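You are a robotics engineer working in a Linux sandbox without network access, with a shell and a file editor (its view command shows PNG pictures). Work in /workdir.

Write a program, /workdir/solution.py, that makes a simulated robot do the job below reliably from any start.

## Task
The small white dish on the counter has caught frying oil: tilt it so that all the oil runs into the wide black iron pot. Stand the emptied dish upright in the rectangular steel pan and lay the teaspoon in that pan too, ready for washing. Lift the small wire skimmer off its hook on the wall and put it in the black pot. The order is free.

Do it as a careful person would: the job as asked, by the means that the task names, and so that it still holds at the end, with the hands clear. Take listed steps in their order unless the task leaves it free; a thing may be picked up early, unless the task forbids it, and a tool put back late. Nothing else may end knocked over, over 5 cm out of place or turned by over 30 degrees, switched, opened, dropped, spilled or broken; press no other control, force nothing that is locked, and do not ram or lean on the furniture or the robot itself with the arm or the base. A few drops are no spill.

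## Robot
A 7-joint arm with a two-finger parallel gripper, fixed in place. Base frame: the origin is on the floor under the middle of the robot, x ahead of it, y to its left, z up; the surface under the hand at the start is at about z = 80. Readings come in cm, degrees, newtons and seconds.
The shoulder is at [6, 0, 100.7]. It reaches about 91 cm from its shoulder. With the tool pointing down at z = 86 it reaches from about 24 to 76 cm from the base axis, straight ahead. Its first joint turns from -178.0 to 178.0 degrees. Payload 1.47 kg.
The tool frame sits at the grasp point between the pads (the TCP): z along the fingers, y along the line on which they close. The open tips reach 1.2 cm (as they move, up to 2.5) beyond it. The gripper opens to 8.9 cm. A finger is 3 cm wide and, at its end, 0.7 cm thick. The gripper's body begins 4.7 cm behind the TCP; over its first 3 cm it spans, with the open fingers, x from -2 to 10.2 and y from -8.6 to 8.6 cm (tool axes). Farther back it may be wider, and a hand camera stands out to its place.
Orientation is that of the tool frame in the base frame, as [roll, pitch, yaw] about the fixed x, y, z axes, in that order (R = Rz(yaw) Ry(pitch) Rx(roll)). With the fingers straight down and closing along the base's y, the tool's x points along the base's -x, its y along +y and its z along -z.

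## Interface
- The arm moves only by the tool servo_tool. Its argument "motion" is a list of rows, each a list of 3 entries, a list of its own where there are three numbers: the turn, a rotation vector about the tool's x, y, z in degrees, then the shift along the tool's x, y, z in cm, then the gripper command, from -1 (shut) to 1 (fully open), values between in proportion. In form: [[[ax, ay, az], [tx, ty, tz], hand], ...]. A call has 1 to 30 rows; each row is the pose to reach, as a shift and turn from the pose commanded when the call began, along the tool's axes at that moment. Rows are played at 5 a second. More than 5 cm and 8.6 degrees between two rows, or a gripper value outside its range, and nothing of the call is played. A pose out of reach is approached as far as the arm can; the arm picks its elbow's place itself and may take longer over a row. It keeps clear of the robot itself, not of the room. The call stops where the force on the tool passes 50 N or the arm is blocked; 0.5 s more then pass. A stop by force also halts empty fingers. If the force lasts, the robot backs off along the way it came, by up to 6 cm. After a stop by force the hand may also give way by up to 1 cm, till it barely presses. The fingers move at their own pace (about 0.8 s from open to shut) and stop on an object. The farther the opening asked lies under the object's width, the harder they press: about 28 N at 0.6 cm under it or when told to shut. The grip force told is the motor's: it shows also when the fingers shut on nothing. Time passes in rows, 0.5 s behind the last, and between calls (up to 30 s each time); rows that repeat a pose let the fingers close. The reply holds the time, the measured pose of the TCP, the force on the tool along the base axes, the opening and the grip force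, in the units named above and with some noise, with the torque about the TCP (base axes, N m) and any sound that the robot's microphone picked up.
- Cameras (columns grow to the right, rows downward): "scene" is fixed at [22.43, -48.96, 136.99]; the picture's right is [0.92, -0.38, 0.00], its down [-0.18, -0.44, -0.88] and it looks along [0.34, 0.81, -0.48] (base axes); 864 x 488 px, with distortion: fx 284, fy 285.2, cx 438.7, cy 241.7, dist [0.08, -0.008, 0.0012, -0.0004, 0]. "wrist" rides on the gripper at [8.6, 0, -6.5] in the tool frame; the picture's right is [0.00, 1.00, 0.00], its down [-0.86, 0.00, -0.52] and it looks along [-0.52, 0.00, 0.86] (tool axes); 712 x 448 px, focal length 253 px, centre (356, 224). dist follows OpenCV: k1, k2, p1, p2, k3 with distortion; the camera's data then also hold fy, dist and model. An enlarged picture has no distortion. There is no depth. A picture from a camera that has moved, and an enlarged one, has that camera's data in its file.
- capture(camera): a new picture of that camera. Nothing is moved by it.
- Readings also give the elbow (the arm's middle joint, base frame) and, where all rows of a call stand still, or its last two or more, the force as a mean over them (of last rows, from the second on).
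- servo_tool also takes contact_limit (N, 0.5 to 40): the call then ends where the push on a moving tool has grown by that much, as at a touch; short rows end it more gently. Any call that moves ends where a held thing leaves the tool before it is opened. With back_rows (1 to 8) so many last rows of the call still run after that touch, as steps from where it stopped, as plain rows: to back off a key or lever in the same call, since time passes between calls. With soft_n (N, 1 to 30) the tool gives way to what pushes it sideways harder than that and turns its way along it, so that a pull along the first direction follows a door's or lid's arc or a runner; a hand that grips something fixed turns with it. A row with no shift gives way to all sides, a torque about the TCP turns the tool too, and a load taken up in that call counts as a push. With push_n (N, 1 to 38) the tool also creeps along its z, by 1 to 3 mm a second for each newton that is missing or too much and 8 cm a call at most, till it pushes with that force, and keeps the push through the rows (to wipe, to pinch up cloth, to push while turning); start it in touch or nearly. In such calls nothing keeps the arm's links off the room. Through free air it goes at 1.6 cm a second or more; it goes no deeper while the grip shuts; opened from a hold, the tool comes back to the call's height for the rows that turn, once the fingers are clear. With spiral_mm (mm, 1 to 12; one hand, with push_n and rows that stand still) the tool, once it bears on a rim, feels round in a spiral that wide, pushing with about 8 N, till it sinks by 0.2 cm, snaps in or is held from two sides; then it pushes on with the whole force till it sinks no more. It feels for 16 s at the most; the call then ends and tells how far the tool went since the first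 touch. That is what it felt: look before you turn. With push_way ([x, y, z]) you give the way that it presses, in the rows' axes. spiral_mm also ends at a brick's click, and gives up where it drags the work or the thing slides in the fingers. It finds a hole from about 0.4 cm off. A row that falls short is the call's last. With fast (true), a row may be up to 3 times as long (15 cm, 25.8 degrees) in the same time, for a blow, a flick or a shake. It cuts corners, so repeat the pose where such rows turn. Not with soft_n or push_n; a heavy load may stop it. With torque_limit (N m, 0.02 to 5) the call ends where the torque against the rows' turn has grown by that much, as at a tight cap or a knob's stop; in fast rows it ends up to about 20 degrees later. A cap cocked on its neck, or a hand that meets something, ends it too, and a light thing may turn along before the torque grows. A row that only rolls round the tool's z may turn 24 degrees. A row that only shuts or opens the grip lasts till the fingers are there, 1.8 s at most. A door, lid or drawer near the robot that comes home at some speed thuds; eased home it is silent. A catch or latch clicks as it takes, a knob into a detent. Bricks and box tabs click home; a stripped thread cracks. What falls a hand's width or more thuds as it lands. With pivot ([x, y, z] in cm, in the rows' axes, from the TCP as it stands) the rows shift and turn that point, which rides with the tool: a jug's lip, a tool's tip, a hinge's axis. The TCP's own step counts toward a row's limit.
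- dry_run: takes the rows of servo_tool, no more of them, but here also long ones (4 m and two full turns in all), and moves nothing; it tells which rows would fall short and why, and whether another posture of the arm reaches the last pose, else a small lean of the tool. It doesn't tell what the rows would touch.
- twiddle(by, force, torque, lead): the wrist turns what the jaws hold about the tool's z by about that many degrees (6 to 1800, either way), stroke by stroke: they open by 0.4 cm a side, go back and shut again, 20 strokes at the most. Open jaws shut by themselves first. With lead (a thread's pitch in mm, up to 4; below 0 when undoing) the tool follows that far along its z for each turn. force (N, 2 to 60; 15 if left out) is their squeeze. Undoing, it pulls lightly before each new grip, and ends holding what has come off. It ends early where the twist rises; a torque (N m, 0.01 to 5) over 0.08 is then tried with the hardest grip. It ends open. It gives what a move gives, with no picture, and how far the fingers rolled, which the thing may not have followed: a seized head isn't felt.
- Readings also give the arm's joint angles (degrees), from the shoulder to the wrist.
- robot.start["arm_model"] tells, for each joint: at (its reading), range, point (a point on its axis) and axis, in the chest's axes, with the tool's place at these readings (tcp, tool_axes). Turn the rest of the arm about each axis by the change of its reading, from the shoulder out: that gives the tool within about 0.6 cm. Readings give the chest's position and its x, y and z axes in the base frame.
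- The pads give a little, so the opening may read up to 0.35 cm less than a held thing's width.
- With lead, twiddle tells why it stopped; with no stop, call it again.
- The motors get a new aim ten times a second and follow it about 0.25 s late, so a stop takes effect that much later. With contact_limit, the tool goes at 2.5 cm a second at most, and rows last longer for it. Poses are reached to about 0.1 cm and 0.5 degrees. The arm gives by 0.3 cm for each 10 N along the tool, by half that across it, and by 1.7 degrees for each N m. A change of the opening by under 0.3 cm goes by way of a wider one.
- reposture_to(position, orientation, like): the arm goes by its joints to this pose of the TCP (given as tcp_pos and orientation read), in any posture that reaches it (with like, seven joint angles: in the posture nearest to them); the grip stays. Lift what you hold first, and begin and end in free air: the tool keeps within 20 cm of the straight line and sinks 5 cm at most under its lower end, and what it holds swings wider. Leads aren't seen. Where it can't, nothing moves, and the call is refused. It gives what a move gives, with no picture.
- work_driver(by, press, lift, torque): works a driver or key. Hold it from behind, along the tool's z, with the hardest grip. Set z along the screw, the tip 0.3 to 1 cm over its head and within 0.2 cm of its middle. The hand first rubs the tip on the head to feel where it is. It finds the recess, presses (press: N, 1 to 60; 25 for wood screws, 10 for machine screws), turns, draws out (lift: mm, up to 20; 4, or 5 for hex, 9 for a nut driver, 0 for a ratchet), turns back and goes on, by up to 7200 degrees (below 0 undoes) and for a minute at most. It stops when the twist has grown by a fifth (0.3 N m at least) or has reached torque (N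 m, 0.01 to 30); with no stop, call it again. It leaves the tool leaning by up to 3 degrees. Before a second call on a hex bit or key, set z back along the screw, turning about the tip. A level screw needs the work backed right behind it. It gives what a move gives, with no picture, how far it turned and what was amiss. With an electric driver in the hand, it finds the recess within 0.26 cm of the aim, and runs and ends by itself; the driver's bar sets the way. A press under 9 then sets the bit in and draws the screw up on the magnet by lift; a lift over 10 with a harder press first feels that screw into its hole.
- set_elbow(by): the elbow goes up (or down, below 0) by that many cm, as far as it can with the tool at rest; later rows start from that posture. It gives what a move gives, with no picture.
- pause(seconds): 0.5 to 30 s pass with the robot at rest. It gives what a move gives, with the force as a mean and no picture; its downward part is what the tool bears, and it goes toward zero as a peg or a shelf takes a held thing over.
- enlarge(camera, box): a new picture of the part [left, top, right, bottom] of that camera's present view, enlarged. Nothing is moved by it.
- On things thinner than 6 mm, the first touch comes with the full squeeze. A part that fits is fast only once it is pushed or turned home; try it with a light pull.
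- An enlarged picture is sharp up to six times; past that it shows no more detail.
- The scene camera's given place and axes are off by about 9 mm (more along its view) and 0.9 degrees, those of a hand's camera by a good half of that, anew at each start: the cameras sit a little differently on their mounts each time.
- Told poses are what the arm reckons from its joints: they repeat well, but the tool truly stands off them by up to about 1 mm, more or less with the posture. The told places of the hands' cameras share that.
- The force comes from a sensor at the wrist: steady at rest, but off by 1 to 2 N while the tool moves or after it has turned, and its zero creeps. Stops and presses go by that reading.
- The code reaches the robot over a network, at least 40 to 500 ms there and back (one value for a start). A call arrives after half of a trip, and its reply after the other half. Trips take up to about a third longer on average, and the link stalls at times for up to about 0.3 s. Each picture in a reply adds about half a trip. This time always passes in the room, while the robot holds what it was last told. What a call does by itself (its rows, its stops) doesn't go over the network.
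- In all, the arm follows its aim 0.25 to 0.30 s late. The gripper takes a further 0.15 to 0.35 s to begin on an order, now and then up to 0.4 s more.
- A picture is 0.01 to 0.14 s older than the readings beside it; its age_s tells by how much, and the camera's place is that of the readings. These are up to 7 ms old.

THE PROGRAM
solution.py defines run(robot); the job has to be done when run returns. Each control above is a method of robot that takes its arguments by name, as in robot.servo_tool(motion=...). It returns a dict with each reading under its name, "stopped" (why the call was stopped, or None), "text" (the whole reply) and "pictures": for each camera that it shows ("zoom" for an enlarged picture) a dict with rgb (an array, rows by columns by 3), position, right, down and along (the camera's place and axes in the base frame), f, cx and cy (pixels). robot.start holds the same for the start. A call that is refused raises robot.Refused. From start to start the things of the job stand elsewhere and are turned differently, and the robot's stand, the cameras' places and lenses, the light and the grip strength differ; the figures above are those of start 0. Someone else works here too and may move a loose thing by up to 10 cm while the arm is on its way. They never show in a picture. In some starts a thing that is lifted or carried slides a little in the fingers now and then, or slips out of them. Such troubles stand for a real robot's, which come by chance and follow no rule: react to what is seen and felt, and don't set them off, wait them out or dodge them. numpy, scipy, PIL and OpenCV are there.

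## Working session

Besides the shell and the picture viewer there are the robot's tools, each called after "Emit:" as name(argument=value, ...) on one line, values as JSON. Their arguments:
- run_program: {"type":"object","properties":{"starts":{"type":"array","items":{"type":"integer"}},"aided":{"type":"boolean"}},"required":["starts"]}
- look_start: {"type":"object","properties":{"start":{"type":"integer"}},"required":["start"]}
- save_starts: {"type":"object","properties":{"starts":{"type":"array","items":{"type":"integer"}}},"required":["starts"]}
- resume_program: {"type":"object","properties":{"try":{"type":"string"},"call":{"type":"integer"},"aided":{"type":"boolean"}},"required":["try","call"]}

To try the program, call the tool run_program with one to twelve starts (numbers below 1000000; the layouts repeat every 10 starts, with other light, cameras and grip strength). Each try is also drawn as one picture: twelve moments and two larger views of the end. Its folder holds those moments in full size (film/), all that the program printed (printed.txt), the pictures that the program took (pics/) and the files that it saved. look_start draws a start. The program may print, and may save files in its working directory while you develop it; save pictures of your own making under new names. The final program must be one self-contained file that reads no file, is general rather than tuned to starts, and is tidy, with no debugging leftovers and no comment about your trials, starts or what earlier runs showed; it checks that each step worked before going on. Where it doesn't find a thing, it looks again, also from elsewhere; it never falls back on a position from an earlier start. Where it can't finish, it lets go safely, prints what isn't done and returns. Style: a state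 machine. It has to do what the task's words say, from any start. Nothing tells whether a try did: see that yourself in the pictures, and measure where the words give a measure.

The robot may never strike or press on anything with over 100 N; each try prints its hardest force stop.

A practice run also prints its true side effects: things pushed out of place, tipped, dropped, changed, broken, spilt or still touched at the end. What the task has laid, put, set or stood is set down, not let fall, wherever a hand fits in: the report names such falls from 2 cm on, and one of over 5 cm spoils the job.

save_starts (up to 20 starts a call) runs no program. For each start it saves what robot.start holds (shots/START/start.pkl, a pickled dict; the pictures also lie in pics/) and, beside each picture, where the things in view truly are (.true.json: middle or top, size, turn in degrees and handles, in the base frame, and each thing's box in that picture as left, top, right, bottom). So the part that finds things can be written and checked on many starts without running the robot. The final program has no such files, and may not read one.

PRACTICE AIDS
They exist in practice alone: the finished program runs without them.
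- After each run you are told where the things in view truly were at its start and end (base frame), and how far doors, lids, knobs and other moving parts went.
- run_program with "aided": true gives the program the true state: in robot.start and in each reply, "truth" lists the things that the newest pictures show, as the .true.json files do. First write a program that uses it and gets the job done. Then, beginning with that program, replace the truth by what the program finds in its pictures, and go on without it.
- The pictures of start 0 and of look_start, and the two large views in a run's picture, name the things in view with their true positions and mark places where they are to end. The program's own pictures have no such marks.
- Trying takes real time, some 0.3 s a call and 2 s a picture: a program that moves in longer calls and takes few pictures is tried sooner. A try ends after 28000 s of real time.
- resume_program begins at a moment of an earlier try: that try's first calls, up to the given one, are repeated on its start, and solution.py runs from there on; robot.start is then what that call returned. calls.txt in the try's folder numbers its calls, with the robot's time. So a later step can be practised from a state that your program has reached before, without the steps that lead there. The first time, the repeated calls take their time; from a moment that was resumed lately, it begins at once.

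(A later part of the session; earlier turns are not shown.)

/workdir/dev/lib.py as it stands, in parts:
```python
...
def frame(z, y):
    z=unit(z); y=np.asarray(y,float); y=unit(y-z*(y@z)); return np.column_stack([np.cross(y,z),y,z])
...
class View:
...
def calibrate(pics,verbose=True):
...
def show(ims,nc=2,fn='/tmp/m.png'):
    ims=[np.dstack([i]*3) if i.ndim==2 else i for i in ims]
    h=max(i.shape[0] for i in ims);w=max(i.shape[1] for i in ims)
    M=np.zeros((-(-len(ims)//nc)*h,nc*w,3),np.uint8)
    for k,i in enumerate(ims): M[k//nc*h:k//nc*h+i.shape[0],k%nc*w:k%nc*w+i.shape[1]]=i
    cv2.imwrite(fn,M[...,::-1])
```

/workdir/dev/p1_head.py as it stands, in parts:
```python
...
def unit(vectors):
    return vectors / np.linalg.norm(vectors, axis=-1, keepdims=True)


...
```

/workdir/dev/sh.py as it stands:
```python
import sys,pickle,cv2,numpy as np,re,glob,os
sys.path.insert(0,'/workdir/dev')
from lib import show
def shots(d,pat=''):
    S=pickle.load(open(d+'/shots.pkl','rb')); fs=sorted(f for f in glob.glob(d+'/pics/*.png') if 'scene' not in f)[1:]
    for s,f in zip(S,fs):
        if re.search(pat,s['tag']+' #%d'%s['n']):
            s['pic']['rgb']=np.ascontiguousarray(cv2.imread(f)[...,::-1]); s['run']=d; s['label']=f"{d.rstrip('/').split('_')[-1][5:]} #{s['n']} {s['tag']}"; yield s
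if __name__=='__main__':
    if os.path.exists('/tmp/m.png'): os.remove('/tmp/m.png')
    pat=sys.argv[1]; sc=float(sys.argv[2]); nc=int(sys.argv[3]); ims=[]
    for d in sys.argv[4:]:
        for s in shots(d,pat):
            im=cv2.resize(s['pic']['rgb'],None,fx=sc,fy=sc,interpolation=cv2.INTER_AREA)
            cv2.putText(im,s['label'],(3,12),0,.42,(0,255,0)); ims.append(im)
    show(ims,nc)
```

```bash
cd /workdir && cat dev/lib.py; ls runs/007_start3 runs/007_start3/pics | head -60; cat start0/pics/000_wrist.json; cat shots/0/pics/*wrist.true.json | head -c 3000
```

```text
import numpy as np, cv2, pickle, json
from scipy.spatial.transform import Rotation as Ro
np.set_printoptions(precision=2, suppress=True, linewidth=160)
def unit(v):
    v=np.asarray(v,float); return v/np.linalg.norm(v)
def frame(z, y):
    z=unit(z); y=np.asarray(y,float); y=unit(y-z*(y@z)); return np.column_stack([np.cross(y,z),y,z])
def rot(axis,deg): return Ro.from_rotvec(unit(axis)*np.radians(deg)).as_matrix()
DOWN=frame([0,0,-1],[0,1,0])
class Arm:
    def __init__(s,robot):
        s.r=robot; s.last=robot.start
        s.p=np.array(s.last['tcp_pos']); s.R=Ro.from_euler('xyz',s.last['orientation'],degrees=True).as_matrix(); s.g=1.0; s.n=0
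    def meas(s):
        return np.array(s.last['tcp_pos']), Ro.from_euler('xyz',s.last['orientation'],degrees=True).as_matrix()
    def go(s,p=None,R=None,g=None,v=4.0,w=7.5,hold=0,**kw):
        p=s.p if p is None else np.asarray(p,float); R=s.R if R is None else R
        if g is not None: s.g=g
        rv=Ro.from_matrix(s.R.T@R).as_rotvec(degrees=True)
        n=max(1,int(np.ceil(max(np.linalg.norm(p-s.p)/v,np.linalg.norm(rv)/w))))
        poses=[(s.p+(p-s.p)*k/n, s.R@Ro.from_rotvec(rv*k/n,degrees=True).as_matrix()) for k in range(1,n+1)]+[(p,R)]*hold
        for i in range(0,len(poses),30):
            ch=poses[i:i+30]
            rows=[[Ro.from_matrix(s.R.T@b).as_rotvec(degrees=True).tolist(),(s.R.T@(a-s.p)).tolist(),s.g] for a,b in ch]
            s.last=s.r.servo_tool(motion=rows,**kw)
            s.p,s.R=ch[-1]
            mp,mR=s.meas()
            if s.last['stopped'] or np.linalg.norm(mp-s.p)>0.5:
                print('STOP',s.last['text'].split('\n')[-1][:150],mp); s.p,s.R=mp,mR; break
        return s.last
    def save(s,name,rep=None):
        rep=rep or s.r.capture(camera='wrist')
        pickle.dump(rep,open(name+'.pkl','wb'))
        return rep
class Kin:
    def __init__(s,start):
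        m=start['arm_model']; c=np.array(start['chest position'])
        s.q0=np.array(m['at']); s.lim=np.array(m['range']); s.pt=np.array(m['point'])+c; s.ax=np.array([unit(a) for a in m['axis']])
        s.tcp=np.array(m['tcp'])+c; s.R0=np.array(m['tool_axes']).T
    def fk(s,q):
        Rs=Ro.from_rotvec(s.ax*np.radians(q-s.q0)[:,None]).as_matrix()
        R=np.eye(3);t=np.zeros(3);P=[];A=[]
        for i in range(7):
            P.append(R@s.pt[i]+t);A.append(R@s.ax[i])
            t=t+R@(s.pt[i]-Rs[i]@s.pt[i]);R=R@Rs[i]
        return R@s.tcp+t,R@s.R0,np.array(P),np.array(A)
    def ik(s,q,p,R,n=30,pref=None):
        q=np.array(q,float)
        for _ in range(n):
            a,B,P,A=s.fk(q)
            e=np.r_[(p-a)/100,Ro.from_matrix(R@B.T).as_rotvec()*.3]
            J=np.vstack([np.cross(A,a-P).T/100,A.T*.3])
            Ji=J.T@np.linalg.inv(J@J.T+1e-5*np.eye(6))
            d=np.degrees(Ji@e)
            if pref is not None: d+=(np.eye(7)-Ji@J)@(pref(q))
            d*=min(1,15/max(1e-9,np.abs(d).max()))
            q=np.clip(q+d,s.lim[:,0],s.lim[:,1])
            if np.abs(d).max()<.01:break
        return q,np.linalg.norm(e)*100
from scipy.optimize import least_squares
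class View:
    def __init__(s,pic,fix=np.zeros(6)):
        s.pic=pic; s.rgb=np.asarray(pic['rgb']); s.f=pic['f']; s.c=np.array([pic['cx'],pic['cy']])-.5
        R=Ro.from_matrix(np.column_stack([pic['right'],pic['down'],pic['along']])).as_matrix()
        s.p=np.array(pic['position'])+R@fix[:3]; s.R=R@Ro.from_rotvec(fix[3:6],degrees=True).as_matrix()
    def proj(s,P):
        Q=(np.asarray(P,float)-s.p)@s.R; return Q[...,:2]/np.maximum(Q[...,2:],1e-3)*s.f+s.c
    def ray(s,uv):
        uv=np.asarray(uv,float); d=np.concatenate([(uv-s.c)/s.f,np.ones(uv.shape[:-1]+(1,))],-1)@s.R.T; return d/np.linalg.norm(d,axis=-1,keepdims=True)
    def onplane(s,uv,z,ax=2):
        d=s.ray(uv); return s.p+d*((z-s.p[ax])/d[...,ax:ax+1])
def calibrate(pics,verbose=True):
    sift=cv2.SIFT_create(1500,contrastThreshold=.02); F=[]
    for p in pics:
        g=cv2.cvtColor(np.asarray(p['rgb']),cv2.COLOR_RGB2GRAY); m=np.full(g.shape,255,np.uint8)
        cv2.fillPoly(m,[np.array([[220,265],[285,265],[285,330],[230,448],[40,448]]),np.array([[492,265],[427,265],[427,330],[482,448],[672,448]])],0); m[435:]=0
        k,d=sift.detectAndCompute(g,m); F.append((np.array([x.pt for x in k])-.25,d))
    M=[]
    def res(fix,M):
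        V=[View(p,fix) for p in pics]; out=[]
        for i,j,a,b in M:
            u,v=V[i].ray(a),V[j].ray(b); t=unit(V[j].p-V[i].p)
            out.append(np.cross(u,v)@t/np.sqrt((np.cross(t,u)**2).sum(1)+(np.cross(t,v)**2).sum(1))*253)
        return np.concatenate(out)
    for i in range(len(pics)):
        for j in range(i):
            if np.linalg.norm(pics[i]['position']-pics[j]['position'])<3: continue
            m=[x for x,y in cv2.BFMatcher().knnMatch(F[i][1],F[j][1],k=2) if x.distance<.8*y.distance]
            if not m: continue
            a=F[i][0][[x.queryIdx for x in m]];b=F[j][0][[x.trainIdx for x in m]]
            ok=np.abs(res(np.zeros(6),[(i,j,a,b)]))<15
            M.append((i,j,a[ok],b[ok]))
    fix=np.zeros(6)
    for sc in (3,1,.3):
        r=least_squares(lambda x:np.r_[res(x,M),x*.3],fix,loss='cauchy',f_scale=sc); fix=r.x
    e=res(fix,M)
    if verbose: print(fix,len(e),(abs(e)<.5).sum(),np.median(abs(e)),np.sqrt(np.diag(np.linalg.inv(r.jac.T@r.jac)))*.3)
    return fix
def tri(obs):
    A=np.zeros((3,3));b=np.zeros(3)
    for v,uv in obs:
        d=v.ray(uv);M=np.eye(3)-np.outer(d,d);A+=M;b+=M@v.p
    P=np.linalg.solve(A,b); return P,[round(float(np.linalg.norm(v.proj(P)-uv)),1) for v,uv in obs]
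def ortho(v,o,ex,ey,nx,ny,res):
    X,Y=np.meshgrid(np.arange(nx)*res,np.arange(ny)*res)
    uv=v.proj(np.asarray(o,float)+X[...,None]*np.asarray(ex,float)+Y[...,None]*np.asarray(ey,float)).astype(np.float32)
    return cv2.remap(v.rgb,uv[...,0],uv[...,1],cv2.INTER_CUBIC)
def grid(im,step,col=(0,255,255)):
    im=im.copy(); o=im.copy()
    for k,x in enumerate(np.arange(0,im.shape[1],step)): cv2.line(o,(int(round(x)),0),(int(round(x)),im.shape[0]),col if k%5 else (255,0,0))
    for k,y in enumerate(np.arange(0,im.shape[0],step)): cv2.line(o,(0,int(round(y))),(im.shape[1],int(round(y))),col if k%5 else (255,0,0))
    return cv2.addWeighted(im,.72,o,.28,0)
def show(ims,nc=2,fn='/tmp/m.png'):
    ims=[np.dstack([i]*3) if i.ndim==2 else i for i in ims]
    h=max(i.shape[0] for i in ims);w=max(i.shape[1] for i in ims)
    M=np.zeros((-(-len(ims)//nc)*h,nc*w,3),np.uint8)
    for k,i in enumerate(ims): M[k//nc*h:k//nc*h+i.shape[0],k%nc*w:k%nc*w+i.shape[1]]=i
    cv2.imwrite(fn,M[...,::-1])
runs/007_start3:
calls.txt
film
film.png
pics
printed.txt
shots.pkl
solution.py

runs/007_start3/pics:
000_scene.json
000_scene.png
000_wrist.json
000_wrist.png
004_wrist.json
004_wrist.png
006_wrist.json
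006_wrist.png
009_wrist.json
009_wrist.png
011_wrist.json
011_wrist.png
014_wrist.json
014_wrist.png
017_wrist.json
017_wrist.png
021_wrist.json
021_wrist.png
027_wrist.json
027_wrist.png
028_scene.json
028_scene.png
031_wrist.json
031_wrist.png
035_wrist.json
035_wrist.png
039_wrist.json
039_wrist.png
046_wrist.json
046_wrist.png
047_scene.json
047_scene.png
050_wrist.json
050_wrist.png
056_wrist.json
056_wrist.png
062_wrist.json
062_wrist.png
065_wrist.json
065_wrist.png
072_wrist.json
072_wrist.png
076_wrist.json
076_wrist.png
078_wrist.json
078_wrist.png
087_wrist.json
087_wrist.png
{"position": [23.94, -3.62, 129.29], "right": [-0.0005, 1.0, 0.0001], "down": [0.8573, 0.0003, 0.5148], "along": [0.5148, 0.0003, -0.8573], "f": 252.7, "cx": 356.0, "cy": 224.0, "age_s": 0.024}{"time_s": 0.0, "things": [{"name": "dip dish", "centre": [47.0, 20.0, 81.5], "size": [8.5, 8.3, 3.0], "yaw": -90.0, "tilt": 0, "foot_top_z": [80.0, 83.0], "box": [450, 184, 493, 222]}, {"name": "iron pot", "centre": [60.5, 2.5, 84.8], "size": [28.0, 27.3, 9.6], "yaw": 0.0, "tilt": 0, "foot_top_z": [80.0, 89.6], "box": [320, 209, 453, 318]}, {"name": "steel pan", "centre": [41.8, 39.0, 82.0], "size": [26.5, 16.2, 4.0], "yaw": -25.0, "tilt": 0, "foot_top_z": [80.0, 84.0], "box": [505, 101, 664, 243]}, {"name": "teaspoon", "centre": [31.8, 12.1, 80.7], "size": [14.0, 2.9, 1.4], "yaw": -10.0, "tilt": 0, "foot_top_z": [80.0, 81.4], "handles": [[29.9, 12.4, 80.7]], "box": [428, 81, 459, 162]}, {"name": "small skimmer", "centre": [84.1, 25.0, 130.6], "size": [10.9, 1.6, 24.0], "yaw": -90.0, "tilt": 0, "foot_top_z": [118.6, 142.6]}, {"name": "dial", "centre": [32.0, -6.0, 84.8], "moves": "turns", "axis": [0.0, 0.0, -1.0], "pivot": [32.0, -6.0, 83.9], "now": 0.0, "shut_open": [0.0, 355.0], "box": [326, 108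, 363, 148]}, {"name": "kitchen timer", "centre": [32.0, -6.0, 81.7], "size": [6.2, 6.2, 3.4], "yaw": -90.0, "tilt": 0, "foot_top_z": [80.0, 83.4], "box": [331, 106, 362, 121]}]}
```

```bash
cd /workdir && python3 dev/sh.py 'survey|wall' 0.7 3 runs/007_start10
```

```text
(no output)
```

View /tmp/m.png

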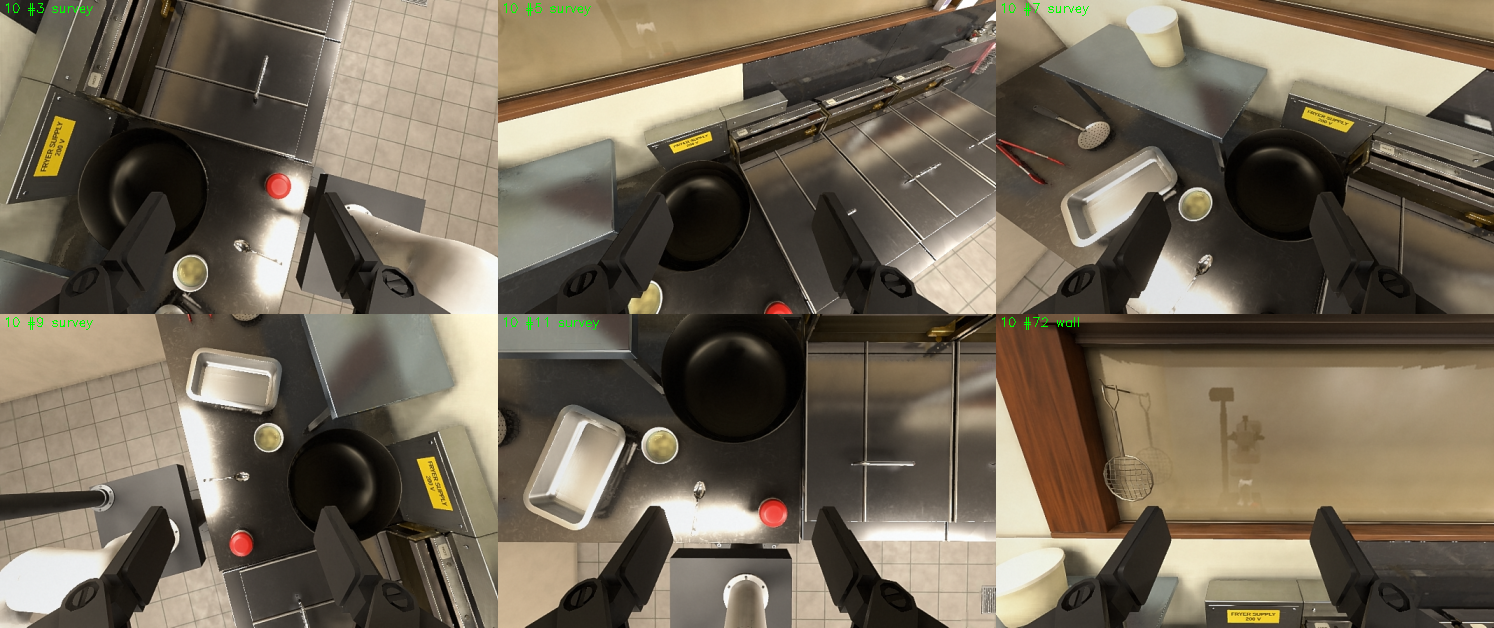

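```bash
cd /workdir && cat > dev/data.py <<'EOF'
import sys,pickle,cv2,numpy as np,re,glob,os,json
sys.path.insert(0,'/workdir/dev')
from sh import shots
RUNS=['runs/005_start0']+sorted(glob.glob('runs/006_*'))+sorted(glob.glob('runs/007_*'))
RUNS.sort(key=lambda d:int(d.split('start')[1]))
def startpic(d):
    p=json.load(open(d+'/pics/000_wrist.json')); p={k:(np.array(v) if isinstance(v,list) else v) for k,v in p.items()}
    p['rgb']=np.ascontiguousarray(cv2.imread(d+'/pics/000_wrist.png')[...,::-1]); return p
EOF
cat > /tmp/c1.py <<'EOF'
import sys; sys.path.insert(0,'/workdir/dev')
from data import *; from lib import *
import time
out={}
for d in RUNS[int(sys.argv[1])::2]:
    S=list(shots(d))
    for s in S: s['pic']['position']=np.array(s['pic']['position'])
    allp=[startpic(d)]+[s['pic'] for s in S if s['opening']>8.6]
    print(d,len(allp),allp[0]['f'])
    out[d]=calibrate(allp)
    t=time.time(); calibrate([startpic(d)]+[s['pic'] for s in S if s['tag']=='survey']); print('   t',round(time.time()-t,1))
pickle.dump(out,open('/tmp/fix%s.pkl'%sys.argv[1],'wb'))
EOF
(python3 /tmp/c1.py 0 > /tmp/o0 &  python3 /tmp/c1.py 1 > /tmp/o1; wait); cat /tmp/o0 /tmp/o1
```

```text
runs/005_start0 15 252.7
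[-0.47 -0.14 -0.42 -0.17  0.24 -0.22] 1181 371 1.4925402606515845 [0.01 0.02 0.03 0.02 0.01 0.02]
[-0.45 -0.15 -0.36 -0.17  0.25  0.01] 508 221 0.7548985399911532 [0.01 0.04 0.04 0.03 0.01 0.05]
   t 1.8
runs/006_start2 13 252.7
[ 0.43  0.29  0.07 -0.41 -0.09  0.09] 1054 421 1.0497436979636943 [0.02 0.01 0.03 0.01 0.01 0.02]
[-0.19  0.34  0.12 -0.3   0.33 -0.05] 389 131 0.9313883715343513 [0.02 0.06 0.04 0.06 0.02 0.06]
   t 1.9
runs/007_start4 16 252.7
[ 0.29 -0.09  1.03 -0.5  -0.03  0.06] 1508 502 1.5307542661173241 [0.01 0.02 0.02 0.02 0.01 0.02]
[ 0.11 -0.08  0.98 -0.54  0.12 -0.05] 555 242 0.6746357922296293 [0.01 0.02 0.03 0.03 0.01 0.04]
   t 1.9
runs/006_start6 16 252.7
[-0.66  0.36  0.05 -0.25  0.61  0.09] 2001 753 1.3963334846617546 [0.01 0.01 0.02 0.02 0.01 0.02]
[-0.65  0.34  0.04 -0.25  0.61  0.11] 871 415 0.601832345225128 [0.02 0.04 0.03 0.04 0.01 0.03]
   t 3.0
runs/007_start8 16 252.7
[-0.03  0.02 -0.05 -0.44  0.1  -0.07] 1817 547 2.073417140244132 [0.01 0.02 0.02 0.02 0.01 0.02]
[-0.02  0.   -0.05 -0.43  0.11  0.02] 738 271 1.2833483603980373 [0.01 0.02 0.04 0.03 0.01 0.04]
   t 2.2
runs/007_start10 16 252.7
[ 0.29  0.14  0.19  0.12 -0.19 -0.01] 1039 366 1.273423540616913 [0.02 0.03 0.02 0.03 0.02 0.02]
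[ 0.29  0.15  0.17  0.13 -0.18  0.05] 393 182 0.6095631740810996 [0.03 0.05 0.03 0.04 0.03 0.04]
   t 2.1
runs/007_start12 16 252.7
[-0.48 -0.12  0.1   0.03 -0.04 -0.62] 1517 428 2.6128494942399794 [0.01 0.01 0.02 0.02 0.01 0.02]
[-0.39 -0.02  0.1   0.09 -0.11 -0.61] 478 189 1.0072045326351864 [0.01 0.03 0.03 0.03 0.01 0.05]
   t 1.7
runs/007_start14 16 252.7
[-0.16 -0.16  0.61 -0.25 -0.2  -0.56] 1099 339 1.7412810010930964 [0.01 0.01 0.02 0.02 0.01 0.02]
[-0.21 -0.09  0.46 -0.16 -0.15 -0.58] 435 190 0.7196341534407895 [0.02 0.02 0.04 0.03 0.02 0.04]
   t 1.0
runs/007_start16 16 252.7
[ 0.59 -0.24  0.14 -0.51  0.51 -0.05] 1017 313 2.1853740386375997 [0.02 0.03 0.03 0.04 0.01 0.03]
[ 0.57 -0.3   0.2  -0.54  0.52 -0.01] 425 158 0.9115546031222057 [0.02 0.07 0.04 0.07 0.02 0.05]
   t 1.6
runs/006_start1 16 252.7
[ 0.44  0.53  0.74 -0.   -0.3   0.1 ] 1693 562 1.8464686496564382 [0.01 0.01 0.02 0.02 0.01 0.02]
[ 0.47  0.46  0.68 -0.02 -0.31  0.08] 655 285 0.7288102483443468 [0.02 0.02 0.03 0.02 0.01 0.04]
   t 2.3
runs/007_start3 16 252.7
[ 0.15 -0.03 -0.17 -0.06 -0.11  0.62] 1720 499 2.146547346749391 [0.01 0.02 0.01 0.02 0.01 0.02]
[ 0.03 -0.03 -0.14 -0.1  -0.03  0.56] 593 219 0.9894167012543684 [0.01 0.03 0.03 0.03 0.01 0.04]
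   t 2.1
runs/006_start5 15 252.7
[-0.3   0.24  1.34 -0.64 -0.2   0.43] 1005 343 1.5801860549058002 [0.02 0.02 0.03 0.02 0.02 0.02]
[-0.36  0.24  1.3  -0.65 -0.17  0.35] 350 150 0.8080632666683785 [0.02 0.04 0.03 0.04 0.02 0.05]
   t 1.0
runs/007_start7 16 252.7
[ 0.62 -0.36 -0.65  0.3  -0.24  0.55] 1288 438 1.5425304103942203 [0.01 0.03 0.02 0.02 0.01 0.03]
[ 0.6  -0.33 -0.67  0.31 -0.24  0.47] 521 225 0.7620763163480032 [0.02 0.04 0.03 0.03 0.02 0.04]
   t 2.2
runs/006_start9 13 252.7
[-0.24 -0.31  1.27 -0.63 -0.02 -0.21] 1064 390 1.4165733703416055 [0.01 0.02 0.02 0.03 0.01 0.02]
[-0.3  -0.31  1.27 -0.63  0.04 -0.2 ] 485 222 0.6263036898923732 [0.02 0.03 0.03 0.04 0.02 0.05]
   t 1.8
runs/007_start11 16 252.7
[ 0.56  0.27  1.14 -0.08 -0.03 -0.42] 1697 558 1.935458415409463 [0.01 0.01 0.03 0.02 0.01 0.02]
[-0.47  0.12 -0.1   0.13  0.74 -1.11] 618 154 1.4554925507334737 [0.02 0.02 0.03 0.03 0.01 0.06]
   t 2.0
runs/007_start13 16 252.7
[-0.03  0.02  0.35  0.44 -0.11  0.4 ] 1681 394 2.6866881302025747 [0.01 0.01 0.03 0.02 0.01 0.02]
[ 0.02 -0.04  0.4   0.42 -0.17  0.42] 580 201 1.26540783917501 [0.02 0.04 0.04 0.04 0.02 0.04]
   t 2.8
runs/007_start15 16 252.7
[ 0.07  0.1  -0.22 -0.19 -0.18  0.62] 1424 418 2.4073237986838483 [0.02 0.01 0.03 0.02 0.01 0.02]
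[ 0.08  0.07 -0.25 -0.2  -0.19  0.57] 494 211 0.8223271869415674 [0.03 0.05 0.04 0.04 0.02 0.05]
   t 3.3
runs/007_start19 16 252.7
[ 0.17  0.1  -0.78 -0.37 -0.25  0.49] 1574 388 2.4775468642486507 [0.01 0.02 0.01 0.02 0.01 0.03]
[-0.   -0.   -0.49 -0.44 -0.04  0.91] 619 210 1.1704548451481376 [0.01 0.02 0.01 0.03 0.01 0.05]
   t 1.4
```

```bash
cd /workdir && python3 - <<'EOF'
import pickle
a=pickle.load(open('/tmp/fix0.pkl','rb')); a.update(pickle.load(open('/tmp/fix1.pkl','rb'))); pickle.dump(a,open('dev/fixsift.pkl','wb'))
EOF
cat > /tmp/c2.py <<'EOF'
import sys; sys.path.insert(0,'/workdir/dev')
from data import *; from lib import *
import time, itertools
cv2.setNumThreads(1)
REF=pickle.load(open('dev/fixsift.pkl','rb'))
def tex(rgb):
    g=np.log(cv2.cvtColor(rgb,cv2.COLOR_RGB2GRAY).astype(np.float32)+25)
    d=cv2.GaussianBlur(g,None,.8)-cv2.GaussianBlur(g,None,5)
    return (128+120*np.tanh(d*4)).astype(np.uint8)
m=np.full((448,712),255,np.uint8)
cv2.fillPoly(m,[np.array([[200,245],[280,245],[285,330],[230,448],[10,448]]),np.array([[512,245],[432,245],[427,330],[482,448],[702,448]])],0); m[425:]=0
def plane(v,z=81):
    K=np.array([[v.f,0,v.c[0]],[0,v.f,v.c[1]],[0,0,1]])
    return K@v.R.T@np.column_stack([[1,0,0],[0,1,0],np.array([0,0,z])-v.p])
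def track(a,b,win=13):
    H=plane(a)@np.linalg.inv(plane(b))
    A=tex(a.rgb); B=tex(cv2.warpPerspective(b.rgb,H,(712,448),flags=cv2.INTER_CUBIC,borderMode=cv2.BORDER_REPLICATE))
    mm=cv2.erode(m&cv2.warpPerspective(m,H,(712,448)),np.ones((15,15),np.uint8),borderValue=0)
    p=cv2.goodFeaturesToTrack(A,300,.03,7,mask=mm,blockSize=5)
    if p is None: return np.zeros((0,2)),np.zeros((0,2))
    q,ok,e=cv2.calcOpticalFlowPyrLK(A,B,p,None,winSize=(win,win),maxLevel=3)
    r,ok2,_=cv2.calcOpticalFlowPyrLK(B,A,q,None,winSize=(win,win),maxLevel=3)
    k=(ok&ok2).ravel().astype(bool)&(np.linalg.norm(r-p,axis=2).ravel()<.3)&(e.ravel()<20)
    if not k.any(): return np.zeros((0,2)),np.zeros((0,2))
    return p[k,0],cv2.perspectiveTransform(q[k],np.linalg.inv(H))[:,0]
def cal(pics):
    fix=np.zeros(6)
    def res(fix,M):
        V=[View(p,fix) for p in pics]; out=[]
        for i,j,a,b in M:
            u,v=V[i].ray(a),V[j].ray(b); t=unit(V[j].p-V[i].p)
            out.append(np.cross(u,v)@t/np.sqrt((np.cross(t,u)**2).sum(1)+(np.cross(t,v)**2).sum(1))*253)
        return np.concatenate(out)
    V=[View(p,fix) for p in pics]
    M=[(i,j,*track(V[i],V[j])) for i,j in itertools.combinations(range(len(pics)),2) if np.linalg.norm(V[i].p-V[j].p)>3]
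    for sc in (3,1,.3,.15):
        r=least_squares(lambda x:np.r_[res(x,M),x*.3],fix,loss='cauchy',f_scale=sc); fix=r.x
    e=res(fix,M)
    return fix,len(e),(abs(e)<.3).sum()
if __name__=='__main__':
  out={}
  for d in RUNS[int(sys.argv[1])::2]:
    S=list(shots(d))
    t=time.time(); f,n,k=cal([startpic(d)]+[s['pic'] for s in S if s['tag']=='survey']); t=time.time()-t
    g,n2,k2=cal([startpic(d)]+[s['pic'] for s in S if s['opening']>8.6 and re.search('survey|look',s['tag'])]); out[d]=g
    print(d[9:],f-REF[d],n,k,round(t,1),g-REF[d],n2,k2)
  pickle.dump(out,open('/tmp/fix%s.pkl'%sys.argv[1],'wb'))
EOF
(python3 /tmp/c2.py 0 > /tmp/o0 &  python3 /tmp/c2.py 1 > /tmp/o1; wait); cat /tmp/o0 /tmp/o1
```

```text
start0 [-0.03  0.08 -0.01  0.07  0.01  0.07] 371 263 0.8 [-0.01  0.08 -0.06  0.09 -0.    0.04] 536 356
start2 [ 0.06  0.01  0.06 -0.05 -0.07 -0.01] 341 244 1.2 [ 0.01 -0.01  0.01 -0.02 -0.02 -0.01] 450 320
start4 [-0.07  0.07 -0.11  0.14  0.09 -0.03] 410 310 1.3 [-0.06  0.09 -0.08  0.15  0.07 -0.02] 635 432
start6 [-0.01 -0.08  0.03 -0.07  0.02  0.05] 542 372 1.2 [-0.   -0.06  0.02 -0.05  0.01  0.01] 834 550
start8 [ 0.06 -0.01  0.01 -0.02 -0.03  0.05] 414 283 1.2 [-0.01  0.02 -0.03  0.05  0.03  0.03] 634 398
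start10 [ 0.05 -0.   -0.01  0.   -0.03  0.05] 366 265 1.2 [ 0.04  0.07 -0.06  0.06 -0.03 -0.01] 587 430
start12 [ 0.08  0.08 -0.06  0.05 -0.07  0.06] 378 257 1.4 [ 0.05  0.09 -0.08  0.08 -0.05  0.04] 576 386
start14 [ 0.01 -0.06 -0.01 -0.04  0.01  0.06] 400 308 1.2 [ 0.   -0.02  0.   -0.03  0.01  0.03] 634 455
start16 [ 0.02 -0.05  0.03 -0.02 -0.01 -0.06] 692 451 1.2 [ 0.03 -0.04  0.03 -0.02 -0.01 -0.05] 933 560
start1 [-0.08  0.01 -0.05  0.06  0.07 -0.04] 348 259 1.0 [-0.04  0.    0.03  0.    0.03 -0.02] 534 358
start3 [ 0.04  0.09 -0.12  0.05 -0.01 -0.02] 555 395 0.8 [ 0.04  0.08 -0.12  0.06 -0.01 -0.01] 933 584
start5 [-0.08  0.   -0.02 -0.    0.05 -0.08] 326 254 0.7 [-0.07  0.02  0.01  0.01  0.04 -0.05] 612 459
start7 [ 0.    0.02 -0.06  0.02  0.   -0.01] 385 292 1.1 [-0.    0.03 -0.05  0.02  0.   -0.02] 621 443
start9 [-0.06 -0.01 -0.07  0.02  0.06  0.02] 348 262 1.0 [-0.1   0.03 -0.07  0.04  0.09  0.01] 526 391
start11 [ 0.02  0.02 -0.18  0.13  0.02 -0.12] 364 234 1.3 [ 0.09 -0.03 -0.06  0.04 -0.03 -0.01] 568 340
start13 [ 0.09  0.05  0.08 -0.03 -0.11 -0.04] 678 425 1.6 [ 0.08  0.01  0.04  0.   -0.08  0.01] 1033 590
start15 [ 0.01 -0.16 -0.   -0.08  0.01  0.11] 429 332 1.3 [ 0.06 -0.15  0.02 -0.11 -0.04  0.08] 731 513
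start19 [-0.23  0.06 -0.18  0.1   0.18  0.01] 540 332 1.3 [-0.21  0.09 -0.17  0.08  0.14 -0.06] 855 527
```

```bash
cd /workdir && python3 - <<'EOF'
import pickle
a=pickle.load(open('/tmp/fix0.pkl','rb')); a.update(pickle.load(open('/tmp/fix1.pkl','rb'))); pickle.dump(a,open('dev/fixlk.pkl','wb'))
EOF
python3 dev/sh.py '^(?!survey|wall)' 0.55 4 runs/007_start13
```

```text
(no output)
```

View /tmp/m.png

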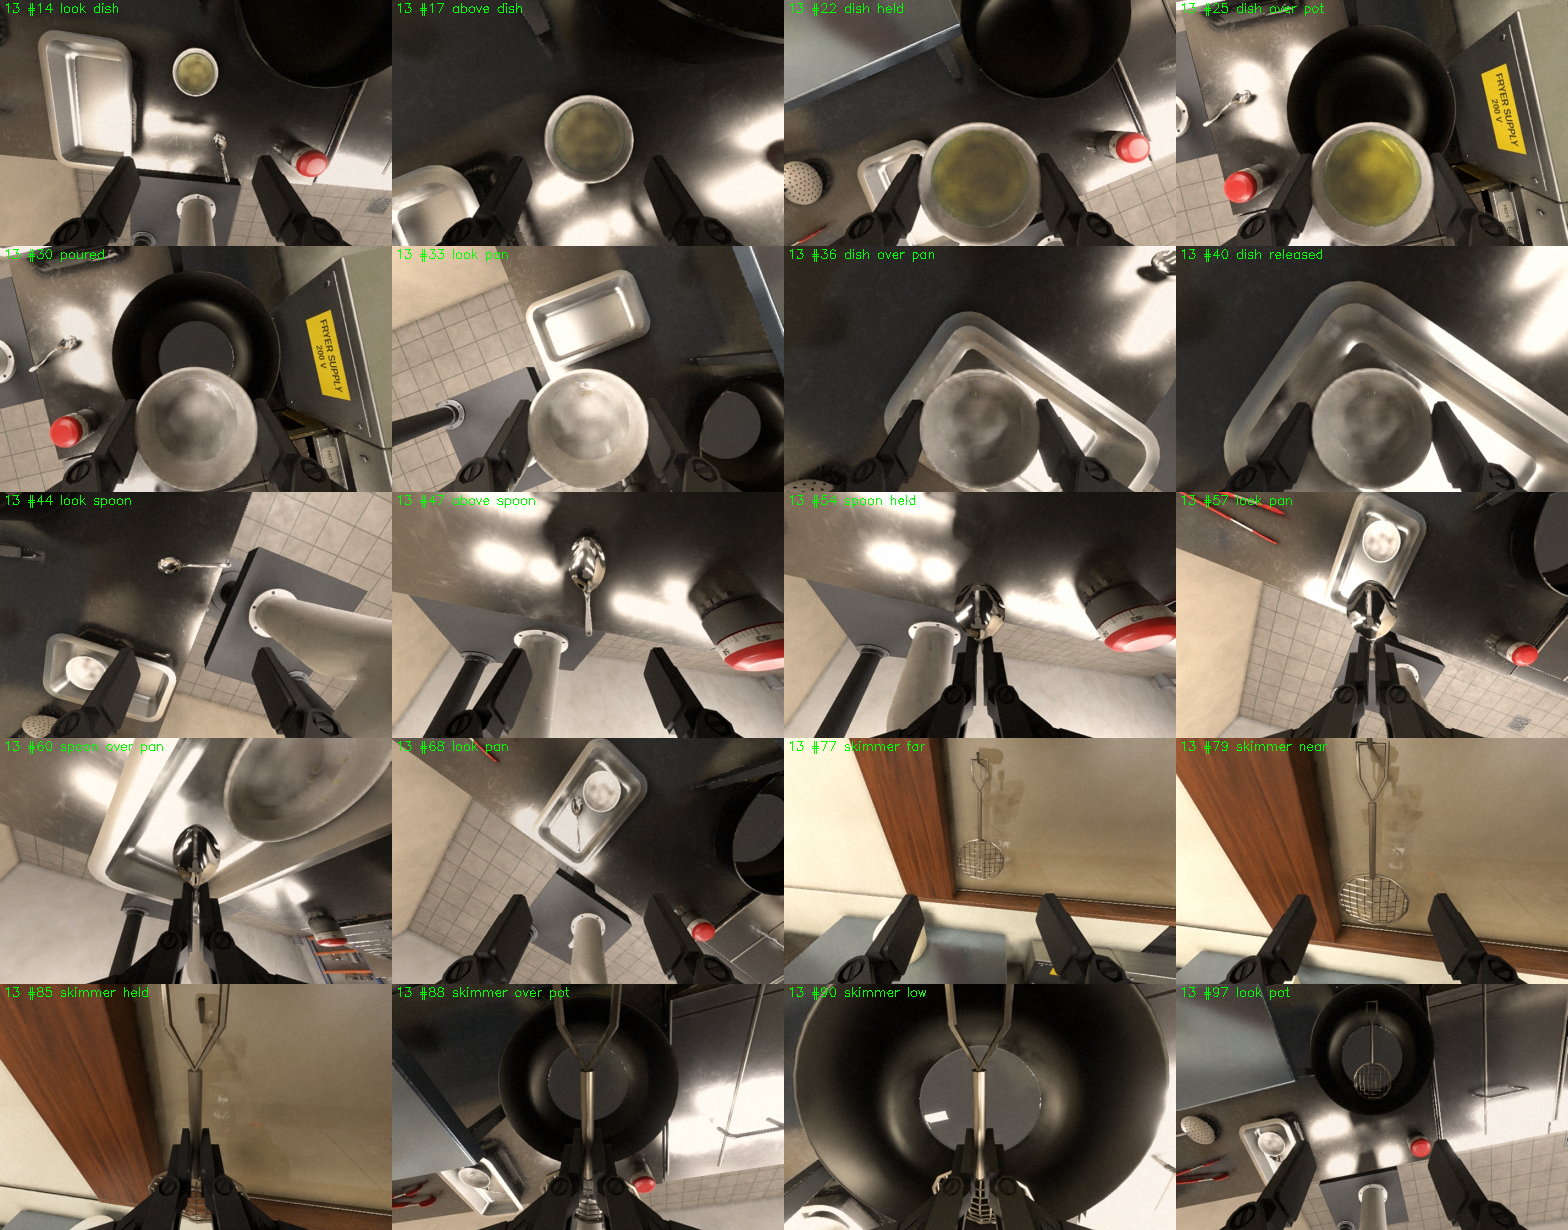

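```bash
cd /workdir && mkdir -p dev/old && cp dev/p1_head.py dev/p2_arm.py dev/exp1.py dev/old/ && cat > dev/p1_head.py <<'EOF'
"""Kitchen job: pour the dish's oil into the pot, put dish and teaspoon in the steel pan,
and move the wire skimmer from its hook into the pot.

Lengths are in cm and angles in degrees, in the base frame unless said otherwise.
A pose is [x, y, z, heading, lean, roll]: the heading is the compass direction of its own x axis,
the lean raises that axis, and the roll turns about it. A thing's own z points up from its foot.
The hand's own x points to its camera's side and its z back along the fingers.
"""
import enum
import functools
import itertools

import cv2
import numpy as np
from scipy.optimize import least_squares, minimize
from scipy.spatial.transform import Rotation

COUNTER_Z = 80.0
TRAVEL_Z = COUNTER_Z + 23
UP = np.array([0.0, 0.0, 1.0])
SHOULDER = np.array([6.0, 0.0, 100.7])

FULL_OPENING = 8.9
HAND_TO_TOOL = np.array([1.0, -1.0, -1.0])
CAMERA_IN_HAND = np.array([8.6, 0.0, 6.4])

DISH_RADIUS, DISH_HEIGHT = 4.25, 3.0
POT_RADIUS, POT_HEIGHT = 14.0, 9.6
PAN_HALF, PAN_CORNER, PAN_FLANGE, PAN_HEIGHT = np.array([13.2, 8.05]), 3.6, 1.5, 4.0
SHELF_DEPTH, SHELF_LENGTH, SHELF_HEIGHT = 28.0, 60.0, 16.2
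COUNTER_FRONT, COUNTER_END = -35.3, -31.3


class StepFailed(Exception):
    """A step did not work out; the state machine decides what to do next."""


# ---------------------------------------------------------------- geometry

def unit(vectors):
    return vectors / (np.linalg.norm(vectors, axis=-1, keepdims=True) + 1e-12)


def direction(angle):
    return np.array([np.cos(np.radians(angle)), np.sin(np.radians(angle)), 0.0])


def bearing(vector):
    return np.degrees(np.arctan2(vector[1], vector[0]))


def wrapped(angle):
    return (angle + 180) % 360 - 180


def azimuth(point):
    return bearing(point[:3] - SHOULDER)


def make_pose(position, heading=0.0, lean=0.0, roll=0.0):
    return np.array([*position, heading, lean, roll], float)


def home_pose(heading):
    return make_pose(SHOULDER + 32 * direction(heading) + 21 * UP, heading)


def shifted(pose, shift):
    return make_pose(pose[:3] + shift, *pose[3:])


def at_height(pose, z):
    return shifted(pose, (z - pose[2]) * UP)


def axes_of(pose):
    (ch, cl, cr), (sh, sl, sr) = np.cos(np.radians(pose[3:])), np.sin(np.radians(pose[3:]))
    return np.array([[ch * cl, -sh, -ch * sl], [sh * cl, ch, -sh * sl], [sl, 0, cl]]) @ [[1, 0, 0], [0, cr, -sr], [0, sr, cr]]


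def from_pose(pose, points):
    return np.asarray(points, float) @ axes_of(pose).T + pose[:3]


def to_pose(pose, points):
    return (np.asarray(points, float) - pose[:3]) @ axes_of(pose)


def pose_putting(own_point, target, *angles):
    """The pose with these angles which brings one of its own points to the target."""
    pose = make_pose(target, *angles)
    return shifted(pose, -axes_of(pose) @ own_point)


def steps_between(start, end, shift, turn):
    return max(np.linalg.norm(end[:3] - start[:3]) / shift, np.abs(end[5] - start[5]) / turn + np.linalg.norm(end[3:5] - start[3:5]) / turn)


def subdivided(route, shift, turn):
    """The poses after the route's first one, in steps of at most that shift and turn."""
    poses = []
    for start, end in itertools.pairwise(route):
        count = int(np.ceil(steps_between(start, end, shift, turn)))
        poses += list(np.linspace(start, end, count + 1)[1:])
    return poses or [route[-1]]


def box_distance(points, low, high):
    """Signed distance of points from a box, in any number of dimensions."""
    outside = np.maximum(np.asarray(low) - points, points - np.asarray(high))
    return np.linalg.norm(np.maximum(outside, 0), axis=-1) + np.minimum(outside.max(axis=-1), 0)


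def wall_distance(radial, height, inner_foot, inner_top, outer, top):
    """Signed distance from a vessel's wall, given in its cross-section, with a sloping inner face."""
    slope = np.arctan2(inner_top - inner_foot, top)
    inner = (inner_foot - radial) * np.cos(slope) + height * np.sin(slope)
    return np.maximum(inner, box_distance(np.stack([radial, height], -1), [inner_foot, -5], [outer, top]))


def segment_distance(points, start, end):
    share = np.clip((points - start) @ (end - start) / np.sum((end - start) ** 2), 0, 1)
    return np.linalg.norm(points - start - share[:, None] * (end - start), axis=1)


def circle(radius, count, start=0, sweep=360):
    return np.array([radius * direction(start + angle) for angle in np.linspace(0, sweep, count + 1)])


def rounded_rectangle(half, corner):
    centres = (half - corner) * np.array([(1, 1), (-1, 1), (-1, -1), (1, -1)])
    points = np.vstack([circle(corner, 6, 90 * index, 90) + [*centre, 0] for index, centre in enumerate(centres)])
    return np.vstack([points, points[0]])


def block(near, far, spacing=1.3):
    """Points on the skin of a tapered block between two rectangles (x0, x1, y0, y1, z)."""
    near, far = np.array(near, float), np.array(far, float)
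    spans = max(near[1] - near[0], far[1] - far[0]), max(near[3] - near[2], far[3] - far[2]), np.abs(far - near).max()
    grid = np.array(list(itertools.product(*(np.linspace(0, 1, int(span / spacing) + 2) for span in spans))))
    u, v, w = grid[((grid == 0) | (grid == 1)).any(axis=1)].T
    x0, x1, y0, y1, z = (near + w[:, None] * (far - near)).T
    return np.column_stack([x0 + u * (x1 - x0), y0 + v * (y1 - y0), z])


def tip_reach(opening):
    """How far the finger tips stand beyond the TCP."""
    return np.interp(opening, [0, 2.2, 4.4, 6.7, 8.0, 8.9], [2.4, 2.45, 2.3, 1.87, 1.48, 1.15])


def finger_skins(opening):
    """Points on each of the two fingers, in the hand's frame."""
    pad, tip = opening / 2, -tip_reach(opening)
    finger = np.vstack([block((-1.5, 1.5, pad, pad + 0.7, tip), (-1.5, 1.5, pad, pad + 1.4, tip + 1.2)),
                        block((-1.5, 1.5, pad, pad + 1.4, tip + 2.2), (-1.5, 1.5, pad, pad + 1.4, tip + 4.2)),
                        block((-1.3, 1.3, pad, pad + 2.0, tip + 5.0), (-1, 1, pad, pad + 4.2, tip + 8.2))])
    return [finger, finger * [1, -1, 1]]


def hand_skin(opening):
    """Points on fingers, body and camera of the hand, in its own frame."""
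    return np.vstack([*finger_skins(opening),
                      block((-2.2, 2.2, -5.2, 5.2, 5.2), (-3.8, 3.8, -4.6, 4.6, 15.5), 2),
                      block((-3.8, 3.8, -4.2, 4.2, 17), (-3.8, 3.8, -4.2, 4.2, 24), 2.6),
                      block((-6, -3, -1.7, 1.7, 8.3), (-6, -3, -1.7, 1.7, 12.7)),
                      block((9.9, 10.2, -1.3, 1.3, 6.2), (7.3, 11.1, -1.3, 1.3, 8.2)),
                      block((7.3, 11.1, -1.3, 1.3, 8.5), (3, 4.2, -0.7, 0.7, 13.2))])


EOF
cat > dev/p3_see.py <<'EOF'
# ---------------------------------------------------------------- pictures

def edge_field(rgb):
    """Edges as vectors at twice their normal's angle, with lengths near 1 whatever their contrast."""
    shades = cv2.GaussianBlur(np.sqrt(rgb.astype(np.float32) + 10), None, 0.7)
    right, down = (cv2.Scharr(shades, cv2.CV_32F, *order, scale=1 / 32) for order in ((1, 0), (0, 1)))
    field = np.dstack([(right ** 2 - down ** 2).mean(axis=2), (2 * right * down).mean(axis=2)])
    strength = np.sqrt(np.linalg.norm(field, axis=2))
    nearby = cv2.GaussianBlur(cv2.dilate(strength, np.ones((5, 5))), None, 1)
    return field / (strength * (nearby + 0.06) + 1e-9)[..., None]


def doubled_normals(tangents):
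    x, y = unit(tangents).T
    return np.column_stack([y * y - x * x, -2 * x * y])


def sampled(image, pixels, border=cv2.BORDER_CONSTANT):
    return cv2.remap(image, np.clip(pixels, -9, 9999).astype(np.float32), None, cv2.INTER_LINEAR, borderMode=border)


class View:
    """A picture of the hand camera. The mount is the camera's shift and turn from its told place."""

    def __init__(self, picture, mount, blockers=()):
        told = Rotation.from_matrix(np.column_stack([picture["right"], picture["down"], picture["along"]]))
        self.origin = picture["position"] + told.apply(mount[:3])
        self.axes = (told * Rotation.from_rotvec(mount[3:], degrees=True)).as_matrix()
        self.focal, self.centre = picture["f"], np.array([picture["cx"], picture["cy"]]) - 0.5
        self.picture, self.rgb, self.blockers = picture, np.asarray(picture["rgb"], np.uint8), blockers

    def remounted(self, mount):
        return View(self.picture, mount, self.blockers)

    def project(self, points):
        local = (points - self.origin) @ self.axes
        return local[..., :2] / np.maximum(local[..., 2:], 0.01) * self.focal + self.centre

    def rays(self, pixels):
        return unit(np.column_stack([(pixels - self.centre) / self.focal, np.ones(len(pixels))]) @ self.axes.T)

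    def on_level(self, pixels, z):
        rays = self.rays(pixels)
        return self.origin + rays * (z - self.origin[2]) / rays[:, 2:]

    @functools.cached_property
    def clear(self):
        """1 where neither the fingers nor what they hold hide the room."""
        mask = np.ones(self.rgb.shape[:2], np.uint8)
        for points in self.blockers:
            cv2.fillConvexPoly(mask, cv2.convexHull(self.project(points).astype(np.int32)), 0)
        return cv2.erode(mask, np.ones((7, 7)), borderValue=0)

    @functools.cached_property
    def edges(self):
        """The edge field, with the mask as its third layer."""
        return np.dstack([edge_field(self.rgb), np.ones_like(self.clear)]) * self.clear[..., None]


class Outline:
    """A thing's visible edges in its own frame: parts made of lines, all of which have to be seen."""

    def __init__(self, spacing, *parts):
        points, tangents, owners = [], [], []
        for owner, lines in enumerate(parts):
            for line in map(np.array, lines):
                marks = np.r_[0, np.cumsum(np.linalg.norm(np.diff(line, axis=0), axis=1))]
                stops = np.linspace(0, marks[-1], int(marks[-1] / spacing) + 2)
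                line = np.column_stack([np.interp(stops, marks, values) for values in line.T])
                points += list((line[1:] + line[:-1]) / 2)
                tangents += list(unit(np.diff(line, axis=0)))
                owners += [owner] * (len(line) - 1)
        self.spacing, self.points, self.tangents = spacing, np.array(points), np.array(tangents)
        self.parts = np.equal.outer(range(len(parts)), owners)
        self.weights = self.parts / self.parts.sum(axis=1, keepdims=True)
        self.radius = np.linalg.norm(self.points[:, :2], axis=1).max()

    @staticmethod
    def rating(support, seen):
        """Joins the parts' edge support to one figure, which is low if any part is missing."""
        return np.mean(np.sqrt(np.maximum(support / np.maximum(seen, 0.5), 0) + 1e-3), axis=0) ** 2

    def score(self, views, pose):
        points = from_pose(pose, [self.points, self.points + 0.05 * self.tangents])
        support, seen = 0, 0
        for view in views:
            pixels, onward = view.project(points)
            edges = sampled(view.edges, pixels[None])[0]
            support += self.weights @ (edges[:, :2] * doubled_normals(onward - pixels)).sum(axis=1)
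            seen += self.weights @ edges[:, 2]
        return self.rating(support, seen)

    def refine(self, views, pose, free):
        """The best score near the pose, changing only these of its entries, and the pose that has it."""
        steps = np.diag(np.repeat([1, np.degrees(1 / self.radius)], 3))[list(free)]
        simplex = 0.25 * np.eye(len(free) + 1, len(free), -1)
        best = minimize(lambda change: -self.score(views, pose + change @ steps), simplex[0], method="Nelder-Mead",
                        options={"initial_simplex": simplex, "xatol": 0.01, "fatol": 0.001})
        return -best.fun, pose + best.x @ steps

    def search(self, views, plane, low, high, turns, count=5):
        """The likeliest poses with the thing's foot on a rectangle of the plane, at one of these turns."""
        cell, reach = self.spacing, int(self.radius / self.spacing) + 2
        xs, ys = (np.arange(first - reach * cell, last + (reach + 1) * cell, cell) for first, last in zip(low, high))
        grid = from_pose(plane, np.dstack(np.meshgrid(xs, ys, np.median(self.points[:, 2]))))
        field, visible = 0, 0
        for view in views:
            pixels = view.project(grid)
            clear = sampled(view.clear, pixels).astype(np.float32)
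            field += edge_field(sampled(view.rgb, pixels, cv2.BORDER_REPLICATE)) * clear[..., None]
            visible += clear
        maps = []
        for turn in turns:
            turned = axes_of(make_pose(UP, turn))[:2]
            columns, rows = np.round(turned @ self.points.T / cell).astype(int) + reach
            stamps = np.zeros((len(self.parts), 2 * reach + 1, 2 * reach + 1, 3), np.float32)
            values = np.column_stack([doubled_normals(self.tangents @ turned.T), np.ones(len(rows))])
            for stamp, weights in zip(stamps, self.weights):
                np.add.at(stamp, (rows, columns), values * weights[:, None])
            maps.append(self.rating(np.array([cv2.matchTemplate(field, stamp[..., :2], cv2.TM_CCORR) for stamp in stamps]),
                                    np.array([cv2.matchTemplate(visible, stamp[..., 2], cv2.TM_CCORR) for stamp in stamps])))
        best, best_turn = np.max(maps, axis=0), np.argmax(maps, axis=0)
        peaks = sorted(np.argwhere(best == cv2.dilate(best, np.ones((5, 5)))), key=lambda peak: -best[tuple(peak)])
        return [make_pose(from_pose(plane, [xs[column + reach], ys[row + reach], 0]),
                          plane[3] + turns[best_turn[row, column]], *plane[4:]) for row, column in peaks[:count]]


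EOF
cat > dev/ev.py <<'EOF'
import sys; sys.path.insert(0,'/workdir/dev')
from data import *
from lib import show,grid as gridlines
import time
for f in ('p1_head','p3_see'): exec(open(f'/workdir/dev/{f}.py').read())
cv2.setNumThreads(1)
FIX=pickle.load(open('/workdir/dev/fixlk.pkl','rb'))
NAMES={'dip dish':'dish','iron pot':'pot','steel pan':'pan','teaspoon':'spoon','small skimmer':'skimmer','skimmer':'big'}
def mk(s):
    pose=np.r_[s['pose'],0][:6]; b=[from_pose(pose,f) for f in finger_skins(s['opening'])]
    s['T']={NAMES[t['name']]:make_pose([*t['centre'][:2],t['foot_top_z'][0]],t['yaw']) for t in s['truth'] if t['name'] in NAMES}
    s['P']={k:np.r_[v,0,0][:6] for k,v in s['places'].items()}
    if 7.5<s['opening']<8.6: b.append(circle(4.4,16)+pose[:3])
    v=View(s['pic'],FIX[s['run']],b); v.s=s; return v
def views(pat,runs=RUNS):
    return [mk(s) for d in runs for s in shots(d,pat)]
def ortho(v,plane,low,high,res,z=0):
    g=from_pose(plane,np.dstack(np.meshgrid(np.arange(low[0],high[0],res),np.arange(low[1],high[1],res),z)))
    px=v.project(g); return sampled(v.rgb,px),sampled(v.clear,px)
def draw(v,items,crop=None,sc=1):
    im=cv2.resize(v.rgb,None,fx=sc,fy=sc,interpolation=cv2.INTER_CUBIC if sc>1 else cv2.INTER_AREA)
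    for o,p in items:
        px=(v.project(from_pose(p,o.points))+.5)*sc-.5
        for x,y in np.round(px).astype(int):
            if 0<=x<im.shape[1] and 0<=y<im.shape[0]: im[y,x]=(0,255,0)
    if crop:
        c=px.mean(0); im=cv2.getRectSubPix(im,crop,(float(round(c[0]))+.5,float(round(c[1]))+.5))
    if hasattr(v,'s'): cv2.putText(im,v.s['label'],(3,12),0,.42,(0,255,255))
    return im
EOF
cat > /tmp/a.py <<'EOF'
exec(open('/workdir/dev/ev.py').read())
def avg(V,name,low,high,res,z,pl=None):
    A=0;W=0
    for v in V:
        p=pl(v) if pl else v.s['P'][name]
        im,m=ortho(v,p,low,high,res,z); A=A+im*m[...,None].astype(float); W=W+m.astype(float)
    return (255*(A/np.maximum(W,1)[...,None]/255)**.7).astype(np.uint8)
V=views('survey')
a=avg(V,'kitchen',(-45,-45),(35,75),.2,0); b=avg(V,'kitchen',(-45,-45),(35,75),.2,16.2)
c=avg(views('wall|skimmer far|skimmer near',RUNS[1:]),'',(-2,-7.5),(27,7.5),.05,0,lambda v:make_pose(v.s['P']['skimmer'][:3],v.s['P']['kitchen'][3],90))
show([gridlines(a,25),gridlines(b,25),np.ascontiguousarray(gridlines(c,20).transpose(1,0,2))],3)
EOF
python3 /tmp/a.py
```

```text
(no output)
```

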